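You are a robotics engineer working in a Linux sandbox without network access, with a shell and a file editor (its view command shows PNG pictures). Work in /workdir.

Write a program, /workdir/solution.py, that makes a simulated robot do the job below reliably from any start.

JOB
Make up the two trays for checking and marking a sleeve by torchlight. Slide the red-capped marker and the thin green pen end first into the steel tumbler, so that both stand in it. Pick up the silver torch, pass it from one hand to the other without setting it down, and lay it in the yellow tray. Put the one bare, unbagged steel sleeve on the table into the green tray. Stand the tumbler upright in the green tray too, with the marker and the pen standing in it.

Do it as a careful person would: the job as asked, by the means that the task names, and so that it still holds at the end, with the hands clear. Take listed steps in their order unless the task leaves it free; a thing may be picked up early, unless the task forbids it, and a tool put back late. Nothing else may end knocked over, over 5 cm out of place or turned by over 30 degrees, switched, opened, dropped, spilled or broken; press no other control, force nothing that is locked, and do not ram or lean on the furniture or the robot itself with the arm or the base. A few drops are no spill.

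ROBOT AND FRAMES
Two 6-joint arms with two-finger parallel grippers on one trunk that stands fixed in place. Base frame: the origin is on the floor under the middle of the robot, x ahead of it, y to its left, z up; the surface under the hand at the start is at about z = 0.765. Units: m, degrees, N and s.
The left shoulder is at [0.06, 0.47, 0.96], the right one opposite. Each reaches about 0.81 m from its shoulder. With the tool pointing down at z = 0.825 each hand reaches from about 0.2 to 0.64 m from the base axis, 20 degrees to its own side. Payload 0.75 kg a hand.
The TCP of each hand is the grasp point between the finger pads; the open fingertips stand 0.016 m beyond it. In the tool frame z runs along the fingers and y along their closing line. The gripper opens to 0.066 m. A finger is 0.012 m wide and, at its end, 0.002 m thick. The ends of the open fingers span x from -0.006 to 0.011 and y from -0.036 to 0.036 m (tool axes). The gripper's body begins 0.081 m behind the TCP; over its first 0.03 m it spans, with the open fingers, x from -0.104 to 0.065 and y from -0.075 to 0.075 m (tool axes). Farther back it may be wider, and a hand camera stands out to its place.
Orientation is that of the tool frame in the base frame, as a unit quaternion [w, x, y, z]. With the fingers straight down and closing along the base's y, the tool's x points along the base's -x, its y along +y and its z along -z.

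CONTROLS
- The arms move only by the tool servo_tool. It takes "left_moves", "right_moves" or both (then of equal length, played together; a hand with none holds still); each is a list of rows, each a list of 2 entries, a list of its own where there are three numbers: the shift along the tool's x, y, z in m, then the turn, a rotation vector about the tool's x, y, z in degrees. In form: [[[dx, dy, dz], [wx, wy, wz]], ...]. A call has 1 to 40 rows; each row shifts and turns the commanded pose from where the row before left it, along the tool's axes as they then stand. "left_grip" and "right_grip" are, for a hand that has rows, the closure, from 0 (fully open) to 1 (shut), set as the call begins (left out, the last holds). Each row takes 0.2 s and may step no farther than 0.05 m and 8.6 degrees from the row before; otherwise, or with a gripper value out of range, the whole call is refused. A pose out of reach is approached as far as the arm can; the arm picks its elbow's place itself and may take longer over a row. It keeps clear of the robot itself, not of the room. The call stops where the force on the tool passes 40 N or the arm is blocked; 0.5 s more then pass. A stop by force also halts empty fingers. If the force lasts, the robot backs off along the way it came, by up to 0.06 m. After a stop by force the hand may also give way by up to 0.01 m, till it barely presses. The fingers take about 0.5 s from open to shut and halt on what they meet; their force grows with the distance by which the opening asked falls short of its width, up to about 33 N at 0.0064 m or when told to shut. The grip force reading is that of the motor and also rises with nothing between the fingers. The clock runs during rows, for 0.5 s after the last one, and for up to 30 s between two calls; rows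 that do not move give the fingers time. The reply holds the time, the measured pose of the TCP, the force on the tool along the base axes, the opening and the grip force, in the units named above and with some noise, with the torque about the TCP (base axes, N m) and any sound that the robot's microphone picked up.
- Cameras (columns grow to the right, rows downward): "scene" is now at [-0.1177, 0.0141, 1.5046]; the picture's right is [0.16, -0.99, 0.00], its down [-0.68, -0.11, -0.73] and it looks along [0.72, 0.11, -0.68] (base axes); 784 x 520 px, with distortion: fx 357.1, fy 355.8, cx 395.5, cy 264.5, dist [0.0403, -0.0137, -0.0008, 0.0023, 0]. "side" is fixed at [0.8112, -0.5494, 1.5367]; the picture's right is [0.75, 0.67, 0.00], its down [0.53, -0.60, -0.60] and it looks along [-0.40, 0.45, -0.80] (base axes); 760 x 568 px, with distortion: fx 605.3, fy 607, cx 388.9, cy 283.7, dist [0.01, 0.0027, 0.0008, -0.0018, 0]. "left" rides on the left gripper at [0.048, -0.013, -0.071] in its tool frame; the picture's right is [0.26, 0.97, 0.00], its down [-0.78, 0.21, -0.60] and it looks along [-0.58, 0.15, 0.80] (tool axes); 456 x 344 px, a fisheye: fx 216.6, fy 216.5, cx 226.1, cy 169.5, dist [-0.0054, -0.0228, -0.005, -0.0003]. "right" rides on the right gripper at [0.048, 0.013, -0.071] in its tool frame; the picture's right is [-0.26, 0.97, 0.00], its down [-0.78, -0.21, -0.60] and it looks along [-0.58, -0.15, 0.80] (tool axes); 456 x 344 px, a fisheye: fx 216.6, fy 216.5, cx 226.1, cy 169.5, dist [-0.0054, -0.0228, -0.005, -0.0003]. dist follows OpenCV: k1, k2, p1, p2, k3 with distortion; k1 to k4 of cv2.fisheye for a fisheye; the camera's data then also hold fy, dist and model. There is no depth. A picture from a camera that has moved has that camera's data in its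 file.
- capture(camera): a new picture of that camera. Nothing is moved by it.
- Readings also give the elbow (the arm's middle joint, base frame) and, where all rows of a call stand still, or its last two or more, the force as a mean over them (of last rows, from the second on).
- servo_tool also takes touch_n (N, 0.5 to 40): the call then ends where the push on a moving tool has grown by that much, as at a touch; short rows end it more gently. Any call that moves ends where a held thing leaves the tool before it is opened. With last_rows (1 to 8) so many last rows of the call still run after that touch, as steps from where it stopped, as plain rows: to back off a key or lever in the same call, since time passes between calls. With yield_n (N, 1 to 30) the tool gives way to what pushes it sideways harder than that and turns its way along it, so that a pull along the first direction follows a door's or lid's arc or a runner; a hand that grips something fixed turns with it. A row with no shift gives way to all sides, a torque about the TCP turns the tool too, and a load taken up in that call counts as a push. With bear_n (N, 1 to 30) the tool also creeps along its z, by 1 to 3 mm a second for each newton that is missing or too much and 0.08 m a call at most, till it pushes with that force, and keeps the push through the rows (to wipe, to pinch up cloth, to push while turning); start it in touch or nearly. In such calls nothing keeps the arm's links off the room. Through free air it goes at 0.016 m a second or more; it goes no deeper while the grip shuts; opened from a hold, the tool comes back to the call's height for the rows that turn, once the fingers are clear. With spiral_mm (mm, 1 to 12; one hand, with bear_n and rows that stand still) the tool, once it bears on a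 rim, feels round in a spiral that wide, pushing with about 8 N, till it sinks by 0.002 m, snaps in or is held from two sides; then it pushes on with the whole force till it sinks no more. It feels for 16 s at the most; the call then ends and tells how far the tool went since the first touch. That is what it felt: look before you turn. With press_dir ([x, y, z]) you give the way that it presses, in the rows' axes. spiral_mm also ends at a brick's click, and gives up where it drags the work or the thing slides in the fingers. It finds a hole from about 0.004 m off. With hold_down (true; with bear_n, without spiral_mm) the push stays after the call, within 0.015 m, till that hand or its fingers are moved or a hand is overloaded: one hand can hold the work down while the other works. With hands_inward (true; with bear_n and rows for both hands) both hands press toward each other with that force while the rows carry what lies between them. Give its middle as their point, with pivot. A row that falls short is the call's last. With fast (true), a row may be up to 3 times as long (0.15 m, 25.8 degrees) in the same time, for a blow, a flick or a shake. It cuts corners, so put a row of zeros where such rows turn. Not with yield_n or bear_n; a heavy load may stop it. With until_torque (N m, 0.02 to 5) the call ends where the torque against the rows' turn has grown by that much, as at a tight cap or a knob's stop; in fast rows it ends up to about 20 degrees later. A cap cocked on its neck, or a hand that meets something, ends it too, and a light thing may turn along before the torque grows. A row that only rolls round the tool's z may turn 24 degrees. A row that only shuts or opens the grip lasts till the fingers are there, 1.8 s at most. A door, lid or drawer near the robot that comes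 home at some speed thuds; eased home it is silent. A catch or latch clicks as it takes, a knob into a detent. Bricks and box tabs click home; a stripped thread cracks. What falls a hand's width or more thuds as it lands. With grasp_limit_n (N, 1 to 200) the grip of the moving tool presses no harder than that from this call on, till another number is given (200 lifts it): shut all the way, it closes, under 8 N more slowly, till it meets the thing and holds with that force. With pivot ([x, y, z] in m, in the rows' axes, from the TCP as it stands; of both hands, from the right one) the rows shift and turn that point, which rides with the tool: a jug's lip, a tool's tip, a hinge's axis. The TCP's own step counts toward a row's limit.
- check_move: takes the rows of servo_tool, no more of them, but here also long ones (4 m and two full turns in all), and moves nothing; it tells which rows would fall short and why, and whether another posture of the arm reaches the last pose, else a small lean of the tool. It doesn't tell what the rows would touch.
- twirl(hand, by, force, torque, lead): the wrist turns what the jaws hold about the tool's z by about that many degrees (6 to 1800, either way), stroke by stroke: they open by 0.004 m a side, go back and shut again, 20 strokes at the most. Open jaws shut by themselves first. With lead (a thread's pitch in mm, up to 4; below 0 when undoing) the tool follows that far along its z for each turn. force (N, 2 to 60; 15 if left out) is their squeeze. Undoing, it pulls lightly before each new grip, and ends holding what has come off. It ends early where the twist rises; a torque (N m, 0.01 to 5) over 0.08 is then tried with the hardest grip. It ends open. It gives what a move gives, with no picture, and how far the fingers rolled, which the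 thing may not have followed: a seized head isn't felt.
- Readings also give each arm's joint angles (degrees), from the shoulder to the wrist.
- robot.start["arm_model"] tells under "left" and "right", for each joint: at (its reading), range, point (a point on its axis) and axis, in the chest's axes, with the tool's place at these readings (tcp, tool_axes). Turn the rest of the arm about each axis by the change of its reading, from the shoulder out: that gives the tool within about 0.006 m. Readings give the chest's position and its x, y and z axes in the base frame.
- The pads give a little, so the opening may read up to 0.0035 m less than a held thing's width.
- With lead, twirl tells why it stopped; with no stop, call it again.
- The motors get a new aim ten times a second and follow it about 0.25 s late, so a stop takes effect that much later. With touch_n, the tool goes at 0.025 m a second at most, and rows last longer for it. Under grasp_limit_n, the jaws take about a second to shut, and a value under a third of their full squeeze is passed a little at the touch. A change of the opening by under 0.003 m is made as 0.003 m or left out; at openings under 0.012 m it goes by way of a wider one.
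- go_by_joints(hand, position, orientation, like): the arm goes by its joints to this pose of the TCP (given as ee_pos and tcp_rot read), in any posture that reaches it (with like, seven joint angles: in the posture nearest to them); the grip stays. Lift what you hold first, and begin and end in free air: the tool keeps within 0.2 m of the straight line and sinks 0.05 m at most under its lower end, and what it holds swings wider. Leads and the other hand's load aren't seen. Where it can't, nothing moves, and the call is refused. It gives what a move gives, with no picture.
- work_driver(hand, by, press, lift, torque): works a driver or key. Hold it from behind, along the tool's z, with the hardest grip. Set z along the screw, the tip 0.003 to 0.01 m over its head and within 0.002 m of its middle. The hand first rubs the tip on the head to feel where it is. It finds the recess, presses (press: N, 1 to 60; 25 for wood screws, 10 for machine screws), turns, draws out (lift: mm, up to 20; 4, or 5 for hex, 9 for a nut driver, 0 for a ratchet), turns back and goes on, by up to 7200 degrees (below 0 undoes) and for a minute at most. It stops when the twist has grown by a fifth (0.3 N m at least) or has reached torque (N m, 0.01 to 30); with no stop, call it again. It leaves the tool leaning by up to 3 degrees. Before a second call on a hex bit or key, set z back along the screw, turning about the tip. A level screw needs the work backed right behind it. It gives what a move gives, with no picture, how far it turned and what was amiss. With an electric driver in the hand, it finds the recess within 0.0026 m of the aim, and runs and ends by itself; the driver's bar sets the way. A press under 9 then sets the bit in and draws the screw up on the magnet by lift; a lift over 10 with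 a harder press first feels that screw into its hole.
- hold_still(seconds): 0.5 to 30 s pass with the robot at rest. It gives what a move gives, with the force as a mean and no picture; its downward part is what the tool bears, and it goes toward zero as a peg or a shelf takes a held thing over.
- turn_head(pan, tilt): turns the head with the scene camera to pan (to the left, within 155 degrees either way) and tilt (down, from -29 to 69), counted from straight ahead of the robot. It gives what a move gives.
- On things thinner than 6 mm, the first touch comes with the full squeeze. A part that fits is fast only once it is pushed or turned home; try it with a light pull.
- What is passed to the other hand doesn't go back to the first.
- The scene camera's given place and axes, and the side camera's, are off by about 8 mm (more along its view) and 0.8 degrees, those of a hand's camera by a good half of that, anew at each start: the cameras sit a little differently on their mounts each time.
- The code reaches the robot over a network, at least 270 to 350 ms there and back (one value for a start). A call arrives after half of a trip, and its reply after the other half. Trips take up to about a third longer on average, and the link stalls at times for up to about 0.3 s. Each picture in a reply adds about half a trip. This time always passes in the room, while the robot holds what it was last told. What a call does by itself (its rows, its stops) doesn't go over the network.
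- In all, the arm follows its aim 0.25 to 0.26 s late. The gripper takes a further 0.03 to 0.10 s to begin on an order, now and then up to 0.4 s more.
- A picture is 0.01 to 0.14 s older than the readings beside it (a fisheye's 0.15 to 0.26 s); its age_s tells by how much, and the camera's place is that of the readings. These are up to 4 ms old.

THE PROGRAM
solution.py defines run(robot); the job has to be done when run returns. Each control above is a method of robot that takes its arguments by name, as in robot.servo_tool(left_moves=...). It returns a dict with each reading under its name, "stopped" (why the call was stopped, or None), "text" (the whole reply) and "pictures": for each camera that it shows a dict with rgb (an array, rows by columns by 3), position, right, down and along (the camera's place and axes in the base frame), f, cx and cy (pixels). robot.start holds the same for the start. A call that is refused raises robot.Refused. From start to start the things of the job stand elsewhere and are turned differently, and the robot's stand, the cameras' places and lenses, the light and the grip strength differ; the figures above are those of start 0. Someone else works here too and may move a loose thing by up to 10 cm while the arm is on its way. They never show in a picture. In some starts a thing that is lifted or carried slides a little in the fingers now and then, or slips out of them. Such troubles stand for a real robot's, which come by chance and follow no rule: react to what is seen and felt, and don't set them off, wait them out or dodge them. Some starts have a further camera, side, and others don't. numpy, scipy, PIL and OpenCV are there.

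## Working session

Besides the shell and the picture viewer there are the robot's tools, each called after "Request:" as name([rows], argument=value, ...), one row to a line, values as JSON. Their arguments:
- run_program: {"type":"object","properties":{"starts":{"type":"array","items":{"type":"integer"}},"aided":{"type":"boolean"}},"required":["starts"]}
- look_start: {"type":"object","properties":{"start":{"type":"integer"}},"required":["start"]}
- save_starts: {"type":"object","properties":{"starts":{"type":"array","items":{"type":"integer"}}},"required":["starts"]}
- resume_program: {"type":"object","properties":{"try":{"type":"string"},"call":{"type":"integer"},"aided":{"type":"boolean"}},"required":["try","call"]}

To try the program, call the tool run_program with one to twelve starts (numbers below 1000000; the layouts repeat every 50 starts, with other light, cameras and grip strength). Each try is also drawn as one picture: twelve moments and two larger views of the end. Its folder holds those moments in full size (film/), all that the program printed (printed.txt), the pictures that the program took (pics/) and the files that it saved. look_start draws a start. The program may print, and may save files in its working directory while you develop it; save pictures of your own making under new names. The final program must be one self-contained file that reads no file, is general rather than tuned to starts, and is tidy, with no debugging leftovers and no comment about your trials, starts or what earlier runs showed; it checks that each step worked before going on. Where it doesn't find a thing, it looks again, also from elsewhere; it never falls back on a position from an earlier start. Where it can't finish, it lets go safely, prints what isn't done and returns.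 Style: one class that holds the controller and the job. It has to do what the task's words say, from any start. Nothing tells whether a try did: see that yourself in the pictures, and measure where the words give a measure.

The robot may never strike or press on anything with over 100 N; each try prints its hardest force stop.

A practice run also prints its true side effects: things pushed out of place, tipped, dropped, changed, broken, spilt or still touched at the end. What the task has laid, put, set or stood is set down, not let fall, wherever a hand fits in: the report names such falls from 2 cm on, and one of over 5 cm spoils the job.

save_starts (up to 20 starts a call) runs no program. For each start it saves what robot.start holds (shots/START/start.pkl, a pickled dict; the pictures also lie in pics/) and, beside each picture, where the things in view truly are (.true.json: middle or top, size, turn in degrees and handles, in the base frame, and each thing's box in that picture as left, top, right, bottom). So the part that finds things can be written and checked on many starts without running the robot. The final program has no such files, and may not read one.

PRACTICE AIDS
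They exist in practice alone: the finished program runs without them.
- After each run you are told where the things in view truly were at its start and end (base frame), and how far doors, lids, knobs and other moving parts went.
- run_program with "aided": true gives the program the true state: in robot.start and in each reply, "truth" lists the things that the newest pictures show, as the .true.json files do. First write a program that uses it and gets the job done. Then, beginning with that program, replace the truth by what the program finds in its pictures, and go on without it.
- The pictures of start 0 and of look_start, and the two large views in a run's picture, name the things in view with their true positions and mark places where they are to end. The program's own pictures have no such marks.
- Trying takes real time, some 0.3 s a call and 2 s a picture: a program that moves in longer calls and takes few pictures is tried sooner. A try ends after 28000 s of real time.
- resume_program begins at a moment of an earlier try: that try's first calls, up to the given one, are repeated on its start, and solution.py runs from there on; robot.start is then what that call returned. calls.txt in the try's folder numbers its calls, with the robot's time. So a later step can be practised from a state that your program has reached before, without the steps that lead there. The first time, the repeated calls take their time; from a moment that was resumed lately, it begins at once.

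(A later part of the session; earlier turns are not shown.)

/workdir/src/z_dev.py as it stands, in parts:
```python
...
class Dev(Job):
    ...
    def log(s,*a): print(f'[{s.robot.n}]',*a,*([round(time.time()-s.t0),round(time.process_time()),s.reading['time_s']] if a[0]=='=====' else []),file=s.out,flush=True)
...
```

```bash
cd /workdir && cat src/c_vision.py; cat rp.py; cat ed.py; cat lg.sh; ./lg.sh 025_start120 60 95 200
```

```text
# ------------------------------------------------------------------ vision

def camera_pose(picture):
    return pose(picture["position"], np.array([picture["right"], picture["down"], picture["along"]]).T)


def pixels(lens, points):
    """Pixel places of points in the camera's frame; far outside if it cannot see them."""
    x, y, z = np.moveaxis(points, -1, 0)
    k = lens["dist"]
    if lens["model"] == "fisheye":
        aside = np.hypot(x, y) + 1e-12
        angle = np.minimum(np.arctan2(aside, z), 1.4)
        a2 = angle * angle
        scale = angle * (1 + a2 * (k[0] + a2 * (k[1] + a2 * (k[2] + a2 * k[3])))) / aside
        x, y = x * scale, y * scale
    else:
        z = np.maximum(z, 0.55 * np.hypot(x, y))
        x, y = x / z, y / z
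        r2 = x * x + y * y
        scale = 1 + r2 * (k[0] + r2 * (k[1] + r2 * k[4]))
        x, y = (x * scale + 2 * k[2] * x * y + k[3] * (r2 + 2 * x * x),
                y * scale + k[2] * (r2 + 2 * y * y) + 2 * k[3] * x * y)
    return np.stack([lens["f"] * x + lens["cx"], lens["fy"] * y + lens["cy"]], -1).astype(np.float32)


def sample(image, places):
    """Interpolated values at pixel places (m, n, 2); zero outside the picture."""
    return cv2.remap(image, places, None, cv2.INTER_LINEAR)


def lens_mask(picture):
    """One where the picture is usable, else zero."""
    free = np.zeros(picture["rgb"].shape[:2], np.float32)
    free[3:-3, 3:-3] = 1
    if picture["model"] == "fisheye":
        rows, columns = np.indices(free.shape)
        free[np.hypot(columns - picture["cx"], rows - picture["cy"]) > picture["f"]] = 0
    return free


def analyse(picture):
    """A view: the picture with its tint channels and edge directions."""
    rgb = cv2.GaussianBlur(picture["rgb"].astype(np.float32), (0, 0), 0.7)
    grey = (rgb.max(2) > 70) & (rgb.max(2) < 235) & (rgb.min(2) > 0.6 * rgb.max(2))
    cast = np.median(rgb[grey] / rgb[grey].mean(1, keepdims=True), 0) if grey.any() else np.ones(3)
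    rgb = rgb / cast.astype(np.float32)
    (r, g, b), top, tone = np.moveaxis(rgb, -1, 0), rgb.max(2) + 10, np.sqrt(rgb + 10)
    window = 51 if picture["model"] == "fisheye" else 25
    around = cv2.medianBlur(np.minimum(top, 255).astype(np.uint8), window)
    lightest = cv2.dilate(around, np.ones((window, window), np.uint8))
    detail = tone - 0.8 * cv2.GaussianBlur(tone, (0, 0), 2.5)
    gx, gy = (cv2.Sobel(detail, cv2.CV_32F, dx, 1 - dx, scale=1 / 8) for dx in (1, 0))
    xx, yy, xy = (gx * gx).mean(2), (gy * gy).mean(2), (gx * gy).mean(2)
    floor = max(0.12, 2.5 * float(np.sqrt(np.percentile((xx + yy)[grey], 35))) if grey.any() else 0)
    field = np.dstack([xx - yy, 2 * xy]) / (xx + yy + floor ** 2)[..., None]
    tints = np.clip([(g - np.maximum(r, b)) / top / 0.24 - 0.2,
                     (np.minimum(r, g) - b) / top / 0.4 - 0.4,
                     (r - g - np.maximum(g - b, 0)) / top / 0.32 - 0.3,
                     (0.72 - top / lightest) / 0.25,
                     (rgb.min(2) + 10 - np.minimum(around, 225)) / 30 - 0.2,
                     (xx + yy) / (xx + yy + 4 * floor ** 2)], 0, 1).astype(np.float32)
    return Record(lens=picture, tone=tone, tints=tints, field=field, floor=floor, free=lens_mask(picture),
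                  blurred={}, pose=camera_pose(picture))


def hide(view, points, margin=4):
    """Leave out the part of the view that the convex hull of these points covers."""
    local = carry(inverse(view.pose), points)
    local = local[unit(local)[:, 2] > 0.1]
    if len(local) > 2:
        hull = cv2.convexHull(pixels(view.lens, local).round().astype(np.int32))
        cv2.fillConvexPoly(view.free, hull, 0)
        cv2.polylines(view.free, [hull], True, 0, 2 * margin)


def layers(view, blur):
    """Edge directions and tints, spread by that many pixels."""
    if blur not in view.blurred:
        field, tints = view.field, np.dstack(view.tints)
        if blur:
            field = cv2.GaussianBlur(field, (0, 0), blur) * (1 + 0.15 * blur)
            tints = cv2.GaussianBlur(tints, (0, 0), blur)
            tints[..., :BUSY - 1] = np.minimum(tints[..., :BUSY - 1] * (1 + 0.3 * blur), 1)
        view.blurred[blur] = field, tints
    return view.blurred[blur]


def agreement(view, form, poses, blur=0, least=0.5):
    """How well the view shows the shape at each pose (1 at best), and what share of it is in view.
    The score falls where that share is less than least."""
    if len(poses) > 1500:
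        parts = [agreement(view, form, poses[k:k + 1500], blur, least) for k in range(0, len(poses), 1500)]
        return tuple(np.concatenate(part) for part in zip(*parts))
    field, tints = layers(view, blur)
    local = inverse(view.pose) @ poses
    points, across, shown, _ = outline(form, inverse(local)[:, :3, 3])
    places = pixels(view.lens, carry(local, points))
    du, dv = np.moveaxis(unit(pixels(view.lens, carry(local, points + 0.001 * across)) - places), -1, 0)
    found = sample(field, places)
    weight = shown * sample(view.free, places)
    total = (weight * (found[..., 0] * (du * du - dv * dv) + found[..., 1] * 2 * du * dv)).sum(1)
    share = weight.sum(1) / np.maximum(shown.sum(1), 1)
    score = total / np.maximum(weight.sum(1), least * shown.sum(1) + 1)
    if len(form.spots):
        places = pixels(view.lens, carry(local, form.spots[:, :3]))
        found, tint, weight = sample(tints, places), form.spots[:, 3].astype(int), form.spots[:, 4]
        value = np.where(tint == STEEL, found[..., :3].max(-1), found[:, np.arange(len(tint)), tint - 1])
        missing, weight = np.where(weight > 0, 1 - value, value), abs(weight) * sample(view.free, places)
        score = score - (weight * missing).sum(1) / np.maximum(weight.sum(1) / abs(form.spots[:, 4]).sum(), 0.3)
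    return score, share


def pixel_size(view, point):
    return np.linalg.norm(point - view.pose[:3, 3]) / view.lens["f"]


def marks(view, form, at):
    """The shape's edge marks that show at that pose: points (shape's frame), ways across
    (base axes), tints, and the size of a pixel at each."""
    points, across, shown, tint = outline(form, carry(inverse(at), view.pose[None, :3, 3]))
    points, across = points[shown], across[shown] @ at[:3, :3].T
    size = np.linalg.norm(carry(at, points) - view.pose[:3, 3], axis=1) / view.lens["f"]
    return points, across, tint[shown[0]], size


def leverage(points, across, at):
    """How far each mark moves across its edge for each part of a twist of the pose."""
    return np.hstack([across, np.cross(points @ at[:3, :3].T, across)])


def measure_edges(view, form, at, reach):
    """Look for each edge mark of the shape at that pose, up to reach pixels aside. Gives the
    marks that are found, the ways across, how far off they are seen, and their weights."""
    points, across, tint, size = marks(view, form, at)
    steps = np.arange(-reach - 2, reach + 2.1, 0.5)
    rails = carry(at, points)[:, None] + (size[:, None] * steps)[..., None] * across[:, None]
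    places = pixels(view.lens, carry(inverse(view.pose), rails))
    tone, steps = sample(view.tone, places), steps[4:-4]
    strength = np.linalg.norm(tone[:, 5:-3] - tone[:, 3:-5], axis=-1) / np.sqrt(3)
    colour = sample(layers(view, 0)[1], places)[np.arange(len(tint)), :, tint - 1]
    strength *= np.where(tint[:, None] == STEEL, 1, np.clip(2 * (colour[:, :-8] - colour[:, 8:]), 0, 1))
    peak = (strength * np.exp(-0.7 * (steps / reach) ** 2)).argmax(1)
    inner = np.clip(peak, 1, len(steps) - 2)
    before, top, after = (strength[np.arange(len(peak)), inner + k] for k in (-1, 0, 1))
    offset = steps[inner] + 0.5 * np.clip((after - before) / np.maximum(2 * (2 * top - before - after), 1e-6), -1, 1)
    good = (peak == inner) & (top > 1.5 * view.floor) & (sample(view.free, places).min(1) > 0.9)
    weight = np.where(tint == STEEL, 0.6, 1.0) / size
    return points[good], across[good], (offset * size)[good], weight[good]


def fit(view, form, at, spread, least=0.5):
    """The shape's pose in the view, near the expected one. spread: rows of twists, each of one
    standard deviation. Also gives what the picture says of the twist from the expected pose."""
    points, across, _, size = marks(view, form, at)
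    effect = leverage(points, across, at) @ spread.T / size[:, None]
    power, mix = np.linalg.eigh(2 * effect.T @ effect / max(len(points), 1))
    spread, reach = mix.T @ spread, np.sqrt(np.maximum(power, 1e-9))
    chance, kept, level, count = np.random.default_rng(0), np.zeros((1, len(spread))), 1.3 * reach.max(), 3000
    while True:
        steps = chance.normal(size=(count, len(spread))) * np.minimum(1.3, level / reach)
        tries = np.vstack([kept, kept[np.arange(count) % len(kept)] + steps])
        score, _ = agreement(view, form, twisted(at, tries @ spread), int(np.clip(level / 2, 0, 4)), least)
        kept = tries[np.argsort(0.006 * (tries ** 2).sum(1) - score)[:12]]
        if level < 1:
            break
        level, count = min(level / 2, 6), 500

    amount = kept[0]
    for aside in (4, 3, 2.5):
        now = twisted(at, amount @ spread)
        points, across, offset, weight = measure_edges(view, form, now, aside)
        rows = leverage(points, across, now) * weight[:, None]
        wanted = offset * weight + rows @ (amount @ spread)
        for _ in range(4):
            trust = rows.T / (1 + (wanted - rows @ (amount @ spread)) ** 2)
            info, pull = trust @ rows, trust @ wanted
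            amount = np.linalg.solve(spread @ info @ spread.T + np.eye(len(spread)), spread @ pull)
    now = twisted(at, amount @ spread)
    score, share = agreement(view, form, np.stack([now, twisted(at, kept[0] @ spread)]), 0, least)
    return Record(pose=now, score=score.mean(), share=share[0], info=info, pull=pull, strain=np.linalg.norm(amount))


def stripe_votes(view, name, poses):
    """For each pose of a pen and each of its stripes: the point, the pixel, and the vote of the view,
    by the length that it sees. A stripe should show its tint more than both its sides do."""
    z, tint, weight = STRIPES[name].T
    radius, tint = SHAPES[name].rest[2, 3], tint.astype(int)
    points = carry(poses, vec(0, 0, z))
    rays = points - view.pose[:3, 3]
    across = np.cross(rays, poses[:, None, :3, 2])
    length = np.linalg.norm(across, axis=-1) / (rays ** 2).sum(-1) * np.linalg.norm(rays.mean((0, 1)))
    light = np.log(view.tone.max(2))
    maps = cv2.GaussianBlur(np.dstack([*view.tints[:RED], -light / 0.3, light / 0.15]), (0, 0),
                            0.3 * radius / pixel_size(view, points.mean((0, 1))))
    rows = [points + side * radius * unit(across) for side in (-2, 0, 2)]
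    places = [pixels(view.lens, carry(inverse(view.pose), row)) for row in rows]
    left, middle, right = (sample(maps, at)[:, np.arange(len(z)), tint - 1] for at in places)
    ridge = np.clip(middle - np.maximum(left, right) - 0.3 * (tint == DARK), 0, 1)
    lacking = np.select([tint == BRIGHT, tint == DARK], [0.3, 1 - ridge], np.clip(1 - 2 * middle, 0, 1))
    return points, places[1], length * weight * (ridge - 0.5 * lacking * (weight > 0))


def promising(view, form, points):
    """Which of these points are in view and have the shape's cue near them."""
    tint, reach = form.cue
    plain = (view.tints[tint - 1] * view.free < 0.2).astype(np.uint8)
    local = carry(inverse(view.pose), points)
    places = pixels(view.lens, local)[None]
    aside = sample(cv2.distanceTransform(plain, cv2.DIST_L2, 3), places)[0]
    near = aside * np.linalg.norm(local, axis=1) / view.lens["f"] < reach
    return near & (sample(lens_mask(view.lens), places)[0] > 0.5)


def search(view, form, poses, step, least, count=6):
    """The best fits, the best first, among poses of a resting thing on a grid of that step."""
    size = pixel_size(view, poses[:, :3, 3].mean(0))
    score, _ = agreement(view, form, poses, int(np.clip(round(step / size / 2), 1, 4)), least)
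    spread = np.diag([step, step, 0.5 * size, 0, 0, 0.12 * (form.period > 0)])
    fits = []
    while len(fits) < count and score.max() > 0:
        best = poses[score.argmax()]
        fits.append(fit(view, form, best, spread, least))
        near = np.linalg.norm(poses[:, :3, 3] - best[:3, 3], axis=1) < 2.5 * step
        score[near & (poses[:, :3, 2] @ best[:3, 2] > 0.8)] = -1
    return sorted(fits, key=lambda found: -found.score)
"""replay helpers"""
from ev0 import *
import sol,os,types
class Unp(pickle.Unpickler): pass
def runs(pat): return sorted(d for p in pat.split(',') for d in glob.glob(f'runs/{p}*') if os.path.exists(d+'/rec.pkl'))
def recs(d):
    R=pickle.load(open(d+'/rec.pkl','rb')); F=sorted(f for f in glob.glob(d+'/pics/*.png') if '/000_' not in f); F.sort(key=lambda f:int(f.split('/')[-1].split('_')[0]))
    C=[int(l.split()[0]) for l in open(d+'/calls.txt') if l.strip().endswith('capture')]; F=dict(zip(C,F))
    for r in R:
        f=F[r['n']]
        assert r['camera'] in f,(r['n'],f); r['file']=f; r['run']=d[5:]
    return R
def picture(r): return dict(r['pic'],rgb=cv2.imread(r['file'])[...,::-1].copy())
def true_pose(n,t,like=None):
    c=np.array(t['centre'])
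    if n in PENS:
        if c[2]<0.78: return resting(SHAPES[n],*c[:2],t['yaw']*DEG)
        return None
    if n=='torch': return resting(SHAPES[n],*c[:2],t['yaw']*DEG,TABLE+.002*(c[2]>9)) if c[2]<.79 else None
    h=SHAPES[n].walls[-1,0]/2
    return resting(SHAPES[n],*c[:2],t['yaw']*DEG,TABLE if c[2]-h<.7665 else c[2]-h) if c[2]-h<.772 and t['tilt']<5 else None
class Fake:
    Refused=Exception
    def __init__(s,r): s.r=r; s.start=pickle.loads(r['before']).get('reading') or pickle.load(open('shots/0/start.pkl','rb'))
    def capture(s,camera): return {'pictures':{camera:picture(s.r)}}
def job_at(r,cls=Job):
    j=cls(Fake(r))
    for k,v in pickle.loads(r['before']).items(): setattr(j,k,v)
    return j

def pic_of(d,n):
    F=sorted(f for f in glob.glob(d+'/pics/*.png') if '/000_' not in f); F.sort(key=lambda f:int(f.split('/')[-1].split('_')[0]))
    C=[int(l.split()[0]) for l in open(d+'/calls.txt') if l.strip().endswith('capture')]
    return dict(zip(C,F))[n]
def sub(f,a,b,c=1):
    f={'A':'src/a_base.py','B':'src/b_shapes.py','V':'src/c_vision.py','D':'src/d_arms.py','J':'src/e_job.py','Z':'src/z_dev.py'}.get(f,f)
    s=open(f).read(); assert s.count(a)>=1,(f,a); assert c==0 or s.count(a)==1,('many',a); open(f,'w').write(s.replace(a,b))
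def cut(f,start,end,new):
    f={'A':'src/a_base.py','B':'src/b_shapes.py','V':'src/c_vision.py','D':'src/d_arms.py','J':'src/e_job.py','Z':'src/z_dev.py'}.get(f,f)
    s=open(f).read(); assert s.count(start)==1,(start,s.count(start)); i=s.index(start); j=s.index(end,i+len(start)) if end else len(s); open(f,'w').write(s[:i]+new+s[j:])
#!/bin/bash
# lg.sh run from to : compact log
awk -v a=${2:-0} -v b=${3:-9999} '{n=substr($1,2)+0} n>=a && n<=b' runs/$1*/log.txt | sed -e 's/np.float64//g; s/; the commanded pose.*//; s/<run_path>.//; s/, /,/g; s/  */ /g' | cut -c1-${4:-200}
[60] grip left 0.052 -> 0.0521 0.0 F [-1.7,2.4,2.9]
[61] travel left [0.393,0.215,0.855] err [-1.6,1.4,0.9] [-0.0,0.3,-0.2] q [-38.0,21.0,102.0,2.0,56.0,15.0] F [-13.4,9.9,-0.6] w 0.0521 0.0
[62] slide left [0.394,0.214,0.821] err [3.2,-1.2,0.7] [-0.3,-0.3,0.1] q [-38.0,26.0,102.0,2.0,51.0,15.0] F [4.0,-1.8,5.8] w 0.0521 0.1
[63] slide left [0.395,0.212,0.786] err [-1.8,-0.8,-1.3] [0.3,-0.0,0.3] q [-39.0,30.0,103.0,3.0,46.0,14.0] F [4.4,-2.9,4.5] w 0.0521 0.0
[63] pressed left [0.395,0.212,0.786] err [-1.8,-0.8,-1.3] [0.3,-0.0,0.3] q [-39.0,30.0,103.0,3.0,46.0,14.0] F [4.4,-2.9,4.5] w 0.0521 0.0
[64] grip left 0 -> 0.0258 31.1 F [-2.4,3.1,4.1]
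[65] LOOK left () d [-1.5,1.4,2.5] e [-3.1,0.2,-0.1]
[65] marker MISS [] 0.0 est-true [5.5,4.2,-2.0] tilt 94
[65] tumbler ok [(0.77,0.55,0.3)] est-true [0.8,0.2,-0.5] tilt 0
[65] torch ok [(0.43,0.49,1.4),(0.46,0.47,0.7)] est-true [0.9,1.1,-0.7] tilt 0 held [16.6,0.1,-3.2] axis [-1.0,0.003,0.015]
[65] pen MISS [] 0.0 est-true [-1.2,5.1,0.5] tilt 98
[66] slide left [0.393,0.211,0.834] err [-1.9,1.0,-3.9] [0.4,0.7,-0.2] q [-39.0,25.0,102.0,3.0,53.0,14.0] F [-2.3,1.0,-11.7] w 0.0258 30.8
[67] LOOK left () d [-2.6,0.7,1.5] e [-3.4,0.4,-0.4]
[67] green tray ok [(0.53,0.35,0.6)] est-true [4.5,2.6,0.5] tilt 0
[67] marker ok [] 1.69 est-true [5.6,4.1,-2.0] tilt 94
[67] tumbler ok [(0.49,0.87,0.3)] est-true [0.9,0.0,-0.5] tilt 0
[67] torch ok [(0.51,0.5,1.6),(0.57,0.47,0.7)] est-true [-0.2,1.6,-2.4] tilt 1 held [16.9,0.3,-3.5] axis [-1.0,0.01,0.019]
[67] pen ok [] 2.04 est-true [-1.1,5.0,0.5] tilt 98
[69] travel left [0.343,-0.083,0.838] err [1.4,1.6,1.3] [0.4,-0.5,0.2] q [-53.0,45.0,88.0,-103.0,38.0,-144.0] F [-10.5,14.8,5.4] w 0.0258 30.9
[70] LOOK left () d [18.1,9.5,3.2] e [-0.4,-1.9,3.4]
[70] marker MISS [] est-true [5.6,4.1,-2.0] tilt 94
[70] torch ok [(0.41,0.49,1.2),(0.62,0.45,2.9)] est-true [-14.9,22.6,4.5] tilt 65 held [-2.5,-0.2,-23.7] axis [-0.893,0.011,0.449]
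[70] pen MISS [] est-true [-1.1,5.0,0.5] tilt 98
[70] plan_pick right torch yellow tray (8.14,'gap',0.042,'z',[-0.37,0.59,-0.72],'x',[-0.83,-0.55,-0.02])
[71] travel right [0.345,-0.131,0.901] err [3.4,-0.5,-4.8] [-0.2,0.7,-0.2] q [30.0,24.0,100.0,53.0,67.0,-27.0] F [-12.9,-9.0,2.5] w 0.0661 0.1
[72] LOOK right ('torch',) d [-8.9,-1.7,-7.6] e [-2.8,-1.9,3.8]
[72] marker ok [] 2.48 est-true [5.8,4.2,-2.0] tilt 94
[72] tumbler ok [(0.52,0.83,0.8)] est-true [1.1,0.2,-0.5] tilt 0
[72] torch MISS [(0.23,0.72,1.6)] est-true [-14.6,23.4,4.2] tilt 66 held [-2.5,-0.2,-23.7] axis [-0.893,0.011,0.449]
[72] sleeve MISS [(0.19,0.69,1.2)] est-true [0.3,-0.1,0.5] tilt 0
[72] pen ok [] 4.96 est-true [9.4,3.6,0.1] tilt 98
[73] travel right [0.385,-0.091,0.981] err [0.3,0.2,-0.6] [-0.1,-0.0,-0.2] q [33.0,43.0,52.0,47.0,105.0,-3.0] F [-25.0,-16.0,-3.9] w 0.0661 0.1
[74] LOOK right ('torch',) d [-7.6,1.0,-8.5] e [-3.7,-2.4,1.5]
[74] marker ok [] 1.15 est-true [5.5,4.9,-2.0] tilt 94
[74] tumbler ok [(0.63,0.46,1.0)] est-true [0.8,0.9,-0.5] tilt 0
[74] torch ok [(0.27,0.72,2.6)] est-true [-8.4,21.6,5.1] tilt 66 held [-2.5,-0.2,-23.7] axis [-0.893,0.011,0.449]
[74] pen ok [] 2.96 est-true [0.0,-3.8,-0.5] tilt 98
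[74] plan_pick right torch yellow tray (7.58,'gap',0.042,'z',[-0.37,0.58,-0.73],'x',[-0.83,-0.55,-0.02])
[75] grip right 0.042 -> 0.0422 0.0 F [-7.9,-6.3,0.2]
[76] travel right [0.393,-0.096,0.907] err [1.6,0.9,3.5] [0.6,-0.2,0.0] q [31.0,33.0,82.0,51.0,72.0,-20.0] F [-7.4,-5.9,2.5] w 0.0422 0.0
[77] slide right [0.38,-0.076,0.881] err [4.1,-4.9,2.0] [-0.1,-0.2,-0.4] q [33.0,35.0,84.0,51.0,68.0,-21.0] F [2.1,-5.2,9.2] w 0.0414 0.0
[78] slide right [0.367,-0.056,0.856] err [19.4,-15.3,5.5] [0.1,-0.9,-2.0] q [34.0,37.0,84.0,53.0,64.0,-22.0] F [2.6,-24.1,16.0] w 0.0403 0.1
[79] pressed right [0.367,-0.056,0.856] err [19.7,-15.1,5.0] [0.2,-0.9,-2.0] q [34.0,37.0,84.0,53.0,64.0,-22.0] F [-0.8,-8.4,9.7] w 0.0403 0.0
[79] RECOVER the right hand met something before the torch
[80] slide left [0.353,-0.075,0.94] err [-2.0,1.3,-127.5] [1.0,0.9,0.2] q [-53.0,48.0,88.0,-101.0,37.0,-147.0] F [-0.9,1.9,1.6] w 0.0258 31.1
[81] grip right 0.042 -> 0.0418 0.1 F [-1.8,-0.9,-1.1]
[82] slide right [0.403,-0.1,0.894] err [1.1,-1.9,2.8] [0.1,-0.1,-0.0] q [29.0,34.0,83.0,51.0,70.0,-21.0] F [-2.4,0.1,-9.4] w 0.0422 0.1
[84] travel left [0.28,0.47,1.06] err [-1.4,1.6,1.0] [-0.3,-0.7,0.1] q [-1.0,-26.0,115.0,4.0,92.0,-4.0] F [11.9,-1.6,3.6] w 0.0258 30.8
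[85] travel right [0.28,-0.47,1.06] err [-2.1,1.6,5.4] [0.1,-0.8,0.2] q [-1.0,-27.0,115.0,4.0,91.0,-1.0] F [13.1,1.2,5.4] w 0.0422 0.0
[86] grip right 0.066 -> 0.0661 0.1 F [13.0,0.4,6.1]
[87] LOOK scene () d [-1.7,0.6,-11.5] e [0.4,-1.1,0.1]
[87] green tray ok [(0.83,1.0,0.6)] 
[87] yellow tray ok [(0.76,1.0,0.7)] 
[87] marker ok [] 8.94 est-true [5.5,4.9,-2.0] tilt 94
[87] tumbler ok [(0.62,1.0,0.4)] est-true [0.8,0.8,-0.5] tilt 0
[87] sleeve ok [(0.6,1.0,0.6)] est-true [0.1,0.4,0.5] tilt 0
[87] pen MISS [] 1.6 est-true [-1.2,5.8,0.5] tilt 98
[89] travel left [0.376,-0.095,0.83] err [-0.9,2.1,-8.6] [0.4,1.5,0.4] q [-72.0,50.0,83.0,118.0,36.0,144.0] F [-4.5,14.2,6.4] w 0.0258 31.0
[90] LOOK left () d [10.5,11.7,-2.8] e [1.7,1.0,1.0]
[90] yellow tray ok [(0.72,0.64,2.2)] est-true [4.2,-1.3,0.5] tilt 0
[90] marker MISS [] est-true [5.7,5.2,-2.0] tilt 94
[90] torch ok [(0.57,0.48,2.1),(0.56,0.51,0.8)] est-true [3.2,-2.0,-0.3] tilt 67 held [18.4,-0.4,-5.3] axis [-1.0,0.004,0.027]
[90] pen MISS [] est-true [-1.0,6.2,0.5] tilt 98
[90] plan_pick right torch yellow tray (7.67,'gap',0.042,'z',[-0.27,0.73,-0.63],'x',[-0.75,-0.57,-0.33])
[91] travel right [0.36,-0.171,0.864] err [0.1,1.0,-2.4] [0.0,0.7,0.4] q [22.0,26.0,111.0,66.0,62.0,-63.0] F [-10.6,-5.4,4.4] w 0.0661 0.1
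[92] LOOK right ('torch',) d [-12.9,1.5,-7.0] e [-2.3,-1.3,4.4]
[92] marker ok [] 6.89 est-true [10.4,3.8,-0.4] tilt 94
[92] tumbler ok [(0.47,1.0,1.5)] est-true [1.2,1.2,-0.5] tilt 0
[92] torch ok [(0.53,0.67,0.5)] est-true [3.0,-1.6,0.3] tilt 67 held [18.4,-0.4,-5.3] axis [-1.0,0.004,0.027]
[92] pen ok [] 3.81 est-true [0.5,-3.6,-0.5] tilt 98
[92] plan_pick right torch yellow tray (6.64,'gap',0.042,'z',[-0.27,0.72,-0.63],'x',[-0.75,-0.57,-0.33])
[93] slide right [0.352,-0.149,0.846] err [-0.1,0.3,-0.9] [-0.1,-0.4,0.1] q [25.0,27.0,112.0,69.0,57.0,-65.0] F [1.7,0.3,5.8] w 0.0422 0.0
[94] slide right [0.342,-0.124,0.824] err [-0.3,-0.8,1.3] [-0.2,0.4,-0.2] q [29.0,31.0,111.0,73.0,54.0,-66.0] F [-12.0,-7.9,6.2] w 0.0422 0.0
[94] pressed right [0.342,-0.124,0.824] err [-0.3,-0.8,1.3] [-0.2,0.4,-0.2] q [29.0,31.0,111.0,73.0,54.0,-66.0] F [-12.0,-7.9,6.2] w 0.0422 0.0
[95] grip right 0 -> 0.0277 30.9 F [-13.5,-7.8,5.2]
```

View /workdir/runs/025_start120/o070_left.jpg

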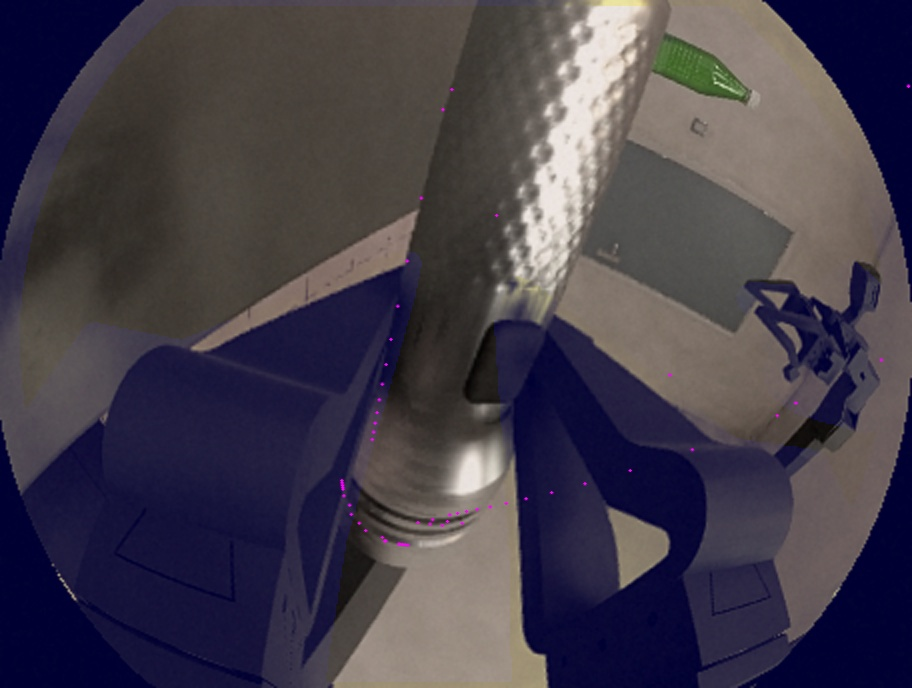

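```bash
cd /workdir && cat > wf.py <<'E'
import re,glob,sys,numpy as np
for d in sorted(d for p in sys.argv[1].split(',') for d in glob.glob(f'runs/{p}*')):
    try: L=open(d+'/log.txt').read().replace('np.float64','').split('\n')
    except: continue
    cam=None
    for l in L:
        m=re.match(r'\[(\d+)\] LOOK (\w+)',l)
        if m: cam=m.group(2)
        m=re.match(r'\[(\d+)\]\s+(\w+) (ok|MISS) (\[\(.*?\)\]).*?(?:est-true (\[.*?\]) tilt (\S+))? held (\[.*?\]) axis (\[.*?\])',l)
        if not m: continue
        F=eval(m.group(4))
        if len(F)!=2: continue
        (a,sa,ta),(b,sb,tb)=F
        if b*(tb<4.5)-0.08-0.015*tb**2>a*(ta<4.5):
            print(d[5:].replace('_start','_'),m.group(1),m.group(2),m.group(3),F,'err',m.group(5),'held',m.group(7),m.group(8))
E
python wf.py 021,022,023,024,025 | sed 's/, /,/g' | cut -c1-170
```

```text
023_79 14 marker MISS [(0.25,0.47,5.1),(0.67,0.73,4.1)] err [13.2,47.6,9.6] held [44.4,-0.0,22.8] [-0.951,0.0,-0.309]
023_79 19 marker MISS [(0.17,0.46,5.1),(0.53,0.74,4.2)] err [3.8,-36.0,-33.7] held [44.4,-0.0,22.8] [-0.951,0.0,-0.309]
023_79 110 torch MISS [(-0.07,0.45,0.8),(0.5,0.34,2.9)] err [-4.7,-6.8,24.2] held [24.6,-0.2,4.9] [0.977,-0.002,0.215]
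023_79 112 torch MISS [(0.19,0.43,0.5),(0.36,0.42,2.1)] err [-0.4,-9.9,14.7] held [24.6,-0.2,4.9] [0.977,-0.002,0.215]
023_87 61 torch ok [(0.45,0.48,1.0),(0.58,0.48,0.8)] err [0.9,0.1,-3.9] held [16.9,-0.1,0.3] [-1.0,0.012,0.004]
024_104 83 torch ok [(0.41,0.8,1.5),(0.73,0.71,3.3)] err [39.1,10.4,6.3] held [-57.3,-0.2,-14.3] [0.943,0.005,-0.333]
024_105 174 tumbler MISS [(0.23,0.38,1.4),(0.38,0.55,1.6)] err [-3.7,-8.0,6.5] held [-60.8,22.2,68.5] [0.67,0.117,-0.733]
024_107 132 torch ok [(0.5,0.44,1.4),(0.64,0.44,0.5)] err [0.5,-0.2,-1.7] held [19.4,-0.3,-2.0] [-1.0,0.005,0.019]
024_109 60 pen MISS [(-0.34,0.58,0.0),(0.29,0.67,4.3)] err [-40.4,76.0,-0.4] held [45.2,-0.0,32.6] [0.899,-0.0,0.438]
024_109 62 pen MISS [(-0.36,0.58,0.0),(0.3,0.71,3.6)] err [-28.6,-7.6,-80.8] held [45.2,-0.0,32.6] [0.899,-0.0,0.438]
024_109 64 pen MISS [(-0.2,0.51,2.5),(0.28,0.71,3.9)] err [-0.5,-0.4,-87.4] held [45.2,-0.0,32.6] [0.899,-0.0,0.438]
024_109 70 pen MISS [(-0.43,0.58,0.0),(0.41,0.63,4.3)] err [-31.7,-8.6,-79.8] held [45.2,-0.0,32.6] [0.899,-0.0,0.438]
024_109 72 pen MISS [(-0.26,0.49,2.4),(0.21,0.68,3.6)] err [-1.2,-0.9,-86.7] held [45.2,-0.0,32.6] [0.899,-0.0,0.438]
025_113 95 torch ok [(0.36,0.5,1.2),(0.64,0.57,2.7)] err [-30.8,18.1,5.1] held [-16.6,0.1,-16.5] [-0.909,0.001,0.417]
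025_113 120 torch ok [(0.58,0.46,1.7),(0.74,0.47,0.7)] err [-5.3,-8.1,1.6] held [19.7,0.2,-6.1] [0.972,0.009,-0.236]
025_115 139 tumbler ok [(0.34,0.56,1.8),(0.55,0.58,2.3)] err [-1.6,4.0,-12.7] held [87.2,-21.6,58.4] [-0.861,-0.096,-0.5]
025_115 159 tumbler ok [(0.39,0.57,1.9),(0.68,0.53,2.4)] err [1.7,5.7,21.6] held [53.7,-21.6,50.0] [-0.642,-0.119,-0.757]
025_116 153 tumbler ok [(0.39,0.57,2.3),(0.55,0.58,2.3)] err [3.4,3.4,2.8] held [63.8,-18.9,62.1] [-0.669,-0.141,-0.729]
025_117 159 tumbler ok [(0.48,0.42,2.3),(0.59,0.47,1.0)] err [0.0,-1.3,7.6] held [48.3,-21.2,67.5] [-0.535,-0.134,-0.834]
025_120 70 torch ok [(0.41,0.49,1.2),(0.62,0.45,2.9)] err [-14.9,22.6,4.5] held [-2.5,-0.2,-23.7] [-0.893,0.011,0.449]
025_79 160 tumbler ok [(0.44,0.41,1.0),(0.55,0.39,1.2)] err [4.2,-1.4,-1.7] held [-51.4,23.2,77.3] [0.565,0.098,-0.819]
```

```bash
cd /workdir && grep -n "sure" src/b_shapes.py | cut -c1-160; ./lg.sh 025_start79 5 45 190 | grep -v "^\[[0-9]*\] \(green\|yellow\|sleeve\|torch\|tumbler\|pen\) "; grep -n "stopped" runs/025_start79/calls.txt | head
```

```text
59:          cue=None, sure=(0.6, 0.6)):
63:    sure: the agreements from which on it counts as seen, at its known place and in a search."""
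70:    sought = Record(**marked, spots=np.reshape([*tinted, *telling], (-1, 5)), sure=sure[1])
71:    return Record(**marked, spots=np.reshape(tinted, (-1, 5)), sure=sure[0], sought=sought, walls=walls, skin=skin)
86:    form = shape(fixed, tinted=tinted, walls=walls, period=180, cue=(tint, 0.03), sure=(0.45, 0.5))
117:        sure=(0.4, 0.42)),
123:        walls=TUMBLER_WALLS, period=0, cue=(BUSY, 0.045), sure=(0.35, 0.4)),
135:        lie=(0.0187, 3 * DEG), cue=(BUSY, 0.012), sure=(0.25, 0.2)),
142:        sure=(0.35, 0.25)),
151:        lie=(0.005, 0.0), cue=(GREEN, 0.015), sure=(0.3, 0.33)),
156:    walls=TUMBLER_WALLS, lie=(0.0268, 5.9 * DEG), cue=(BUSY, 0.04), sure=(0.45, 0.57))
[5] LOOK scene ('marker','tumbler') d [-4.7,0.2,3.8] e [-0.0,-0.8,0.0]
[5] marker ok [(0.8,1.0,0.4)] est-true [17.0,4.9,0.0] tilt 0
[5] plan_pick left marker tumbler (9.1,'gap',0.03,'z',[-0.1,-0.43,-0.9],'x',[-0.2,-0.88,0.44])
[5] plan_pick right marker tumbler (3.67,'gap',0.044,'z',[0.07,0.3,-0.95],'x',[0.21,0.93,0.31])
[5] plan_pick right marker tumbler (3.67,'gap',0.044,'z',[0.07,0.3,-0.95],'x',[0.21,0.93,0.31])
[6] travel right [0.338,-0.192,0.925] err [1.6,0.6,-2.8] [0.3,0.9,-0.1] q [39.0,4.0,114.0,16.0,49.0,133.0] F [-9.8,-8.8,0.5] w 0.066 0.1
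[7] LOOK right ('marker',) d [3.3,-2.2,-1.8] e [1.4,-3.3,2.3]
[7] marker ok [(0.68,1.0,2.0)] est-true [8.5,2.2,0.0] tilt 0
[7] plan_pick right marker tumbler (2.47,'gap',0.044,'z',[0.06,0.3,-0.95],'x',[0.19,0.93,0.31])
[8] travel right [0.336,-0.21,0.844] err [0.5,0.3,1.6] [-0.3,-0.5,0.4] q [30.0,11.0,132.0,72.0,32.0,72.0] F [2.3,0.6,5.4] w 0.066 0.0
[9] LOOK right ('marker',) d [4.3,-1.9,-2.1] e [-0.3,-2.3,1.4]
[9] marker ok [(0.67,1.0,1.4)] est-true [5.4,2.7,0.0] tilt 0
[9] plan_pick right marker tumbler (2.9,'gap',0.044,'z',[0.06,0.3,-0.95],'x',[0.19,0.93,0.31])
[10] slide right [0.335,-0.2,0.815] err [-1.1,-0.2,0.1] [0.5,0.2,-0.2] q [39.0,15.0,124.0,25.0,30.0,123.0] F [-10.0,-8.4,1.4] w 0.0439 0.1
[11] slide right [0.338,-0.189,0.779] err [-0.9,-0.1,1.0] [-0.1,-0.0,0.5] q [40.0,22.0,122.0,27.0,25.0,120.0] F [-11.8,-10.4,8.3] w 0.0443 1.1
[11] pressed right [0.337,-0.19,0.782] err [-0.7,0.8,-1.8] [-0.1,-0.0,0.5] q [40.0,22.0,122.0,27.0,25.0,120.0] F [-11.8,-10.4,8.3] w 0.0443 1.1
[12] RECOVER the right hand was stopped in row 1 (right hand): the force on the tool passed its limit at 40 N (the readings are from after the stop)
[13] grip right 0.039 -> 0.0393 0.1 F [5.1,4.0,1.1]
[14] slide right [0.333,-0.201,0.828] err [-1.4,-2.2,-1.7] [-0.4,0.5,0.3] q [39.0,14.0,123.0,23.0,33.0,124.0] F [9.3,8.3,-8.6] w 0.0393 0.0
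[15] travel right [0.28,-0.47,1.06] err [-3.9,1.4,3.8] [-0.4,-1.0,-0.1] q [1.0,-28.0,116.0,-1.0,92.0,4.0] F [2.2,1.5,-9.2] w 0.0393 0.1
[16] grip right 0.066 -> 0.066 0.0 F [1.1,1.5,-8.5]
[17] LOOK scene ('marker','tumbler') d [-12.8,0.7,5.4] e [0.1,-0.6,-0.5]
[17] marker ok [(0.78,1.0,0.9)] est-true [6.1,1.9,0.0] tilt 0
[17] plan_pick left marker tumbler (8.15,'gap',0.03,'z',[-0.09,-0.43,-0.9],'x',[-0.19,-0.88,0.44])
[17] plan_pick right marker tumbler (3.71,'gap',0.044,'z',[0.06,0.3,-0.95],'x',[0.2,0.93,0.31])
[17] plan_pick right marker tumbler (3.71,'gap',0.044,'z',[0.06,0.3,-0.95],'x',[0.2,0.93,0.31])
[18] travel right [0.326,-0.194,0.925] err [-1.2,0.8,-4.5] [0.2,1.0,-0.0] q [41.0,2.0,117.0,16.0,49.0,136.0] F [-2.4,-4.0,3.4] w 0.066 0.1
[19] LOOK right ('marker',) d [3.7,0.3,-1.0] e [0.6,-1.8,2.3]
[19] marker ok [(0.67,1.0,0.8)] est-true [5.6,1.6,0.0] tilt 0
[19] plan_pick right marker tumbler (2.64,'gap',0.044,'z',[0.03,0.17,-0.98],'x',[0.19,0.97,0.17])
[20] travel right [0.374,-0.159,0.846] err [0.8,-0.4,0.2] [0.1,0.0,-0.2] q [42.0,22.0,103.0,8.0,49.0,141.0] F [-11.5,-10.0,1.1] w 0.066 0.1
[21] LOOK right ('marker',) d [4.0,0.6,-0.0] e [0.9,-1.5,2.5]
[21] marker ok [(0.72,1.0,1.4)] est-true [5.0,1.3,0.0] tilt 0
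[21] plan_pick right marker tumbler (2.6,'gap',0.044,'z',[0.03,0.17,-0.98],'x',[0.18,0.97,0.17])
[22] grip right 0.044 -> 0.0439 0.0 F [-6.3,-5.7,2.8]
[23] travel right [0.334,-0.2,0.851] err [0.0,0.4,0.8] [0.2,0.1,0.0] q [42.0,13.0,116.0,9.0,45.0,139.0] F [11.6,10.7,-4.0] w 0.0439 0.1
[24] slide right [0.335,-0.194,0.817] err [-0.5,-0.7,0.0] [-0.1,0.2,-0.0] q [42.0,18.0,117.0,10.0,39.0,138.0] F [1.9,0.4,5.6] w 0.0439 0.1
[25] slide right [0.336,-0.187,0.779] err [0.5,-0.4,2.3] [0.1,-0.3,0.2] q [43.0,24.0,117.0,11.0,33.0,137.0] F [-10.7,-13.4,15.0] w 0.0442 1.0
[25] pressed right [0.336,-0.188,0.782] err [0.6,0.1,-0.6] [0.1,-0.3,0.2] q [43.0,24.0,117.0,11.0,33.0,137.0] F [-10.7,-13.4,15.0] w 0.0442 1.0
[26] RECOVER the right hand was stopped in row 1 (right hand): the force on the tool passed its limit at 40 N (the readings are from after the stop)
[27] grip right 0.04 -> 0.04 0.1 F [6.2,5.8,0.7]
[28] slide right [0.333,-0.194,0.831] err [-1.1,-2.5,-4.2] [-0.2,0.6,-0.0] q [42.0,17.0,117.0,10.0,41.0,138.0] F [-0.2,0.3,-10.1] w 0.04 0.0
[29] travel right [0.28,-0.47,1.06] err [-2.5,0.4,5.1] [-0.2,-1.2,-0.0] q [1.0,-28.0,115.0,-1.0,93.0,3.0] F [1.1,1.4,-10.1] w 0.04 0.1
[30] grip right 0.066 -> 0.066 0.1 F [0.7,0.4,-7.6]
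[31] LOOK scene ('marker','tumbler') d [-14.7,0.9,5.1] e [0.1,-0.7,-0.6]
[31] marker ok [(0.79,1.0,0.7)] est-true [5.5,1.5,0.0] tilt 0
[31] plan_pick left marker tumbler (7.96,'gap',0.03,'z',[-0.09,-0.43,-0.9],'x',[-0.17,-0.88,0.44])
[31] plan_pick right marker tumbler (3.67,'gap',0.044,'z',[0.06,0.3,-0.95],'x',[0.19,0.93,0.31])
[31] plan_pick right marker tumbler (3.67,'gap',0.044,'z',[0.06,0.3,-0.95],'x',[0.19,0.93,0.31])
[32] travel right [0.326,-0.193,0.925] err [-2.5,0.8,-4.7] [-0.2,1.2,0.1] q [41.0,3.0,116.0,15.0,50.0,136.0] F [-3.2,-2.5,3.7] w 0.066 0.1
[33] LOOK right ('marker',) d [3.3,0.0,-0.7] e [0.8,-1.9,2.2]
[33] marker ok [(0.67,1.0,0.9)] est-true [5.6,1.4,0.0] tilt 0
[33] plan_pick right marker tumbler (2.61,'gap',0.044,'z',[0.06,0.3,-0.95],'x',[0.17,0.94,0.31])
[34] travel right [0.372,-0.208,0.884] err [0.8,0.6,1.2] [0.5,-0.3,-0.1] q [34.0,11.0,113.0,19.0,46.0,125.0] F [-11.6,-6.9,1.2] w 0.066 0.0
[35] LOOK right ('marker',) d [3.6,-0.4,-1.2] e [0.6,-2.1,2.0]
[35] marker ok [(0.66,1.0,0.9)] est-true [5.7,1.3,0.0] tilt 0
[35] plan_pick right marker tumbler (2.5,'gap',0.044,'z',[0.05,0.3,-0.95],'x',[0.16,0.94,0.31])
[36] grip right 0.044 -> 0.0439 0.2 F [-10.6,-7.7,1.2]
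[37] travel right [0.333,-0.21,0.849] err [0.8,1.7,2.6] [0.0,-0.2,0.2] q [38.0,10.0,122.0,20.0,37.0,124.0] F [12.4,7.8,-3.5] w 0.0439 0.0
[38] slide right [0.335,-0.199,0.815] err [-1.2,-1.6,-3.0] [-0.4,0.4,-0.1] q [39.0,17.0,122.0,24.0,32.0,122.0] F [-8.4,-9.2,4.3] w 0.0439 0.1
[39] slide right [0.337,-0.187,0.779] err [-1.0,0.5,1.4] [0.2,0.1,0.1] q [40.0,23.0,121.0,28.0,27.0,118.0] F [-7.7,-8.3,5.9] w 0.0439 0.1
[39] pressed right [0.336,-0.188,0.782] err [-0.8,1.4,-1.5] [0.2,0.1,0.1] q [40.0,23.0,121.0,28.0,27.0,118.0] F [-7.7,-8.3,5.9] w 0.0439 0.1
[40] grip right 0 -> 0.019 28.2 F [-7.0,-6.4,3.0]
[41] LOOK right () d [3.7,-0.8,-0.6] e [0.5,-2.0,2.0]
[41] marker ok [(0.74,0.46,1.8),(0.76,0.46,1.2)] est-true [4.3,-1.6,-1.0] tilt 1 held [40.2,0.6,21.3] axis [-0.938,0.008,-0.347]
[42] slide right [0.336,-0.187,0.831] err [-0.4,0.3,-2.1] [-0.3,0.2,-0.2] q [40.0,15.0,120.0,21.0,34.0,126.0] F [-1.6,-1.5,-10.5] w 0.019 28.1
[43] LOOK right () d [3.4,-0.4,-0.7] e [0.6,-2.0,2.1]
[43] marker ok [(0.82,0.46,1.7),(0.81,0.46,1.2)] est-true [5.1,-2.3,-0.7] tilt 1 held [40.4,0.7,20.9] axis [-0.94,0.006,-0.341]
[45] travel right [0.467,-0.117,0.914] err [0.1,-0.9,-1.3] [-0.3,-0.0,-0.0] q [24.0,30.0,95.0,74.0,56.0,-110.0] F [-6.9,-2.8,2.2] w 0.0189 27.8
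```

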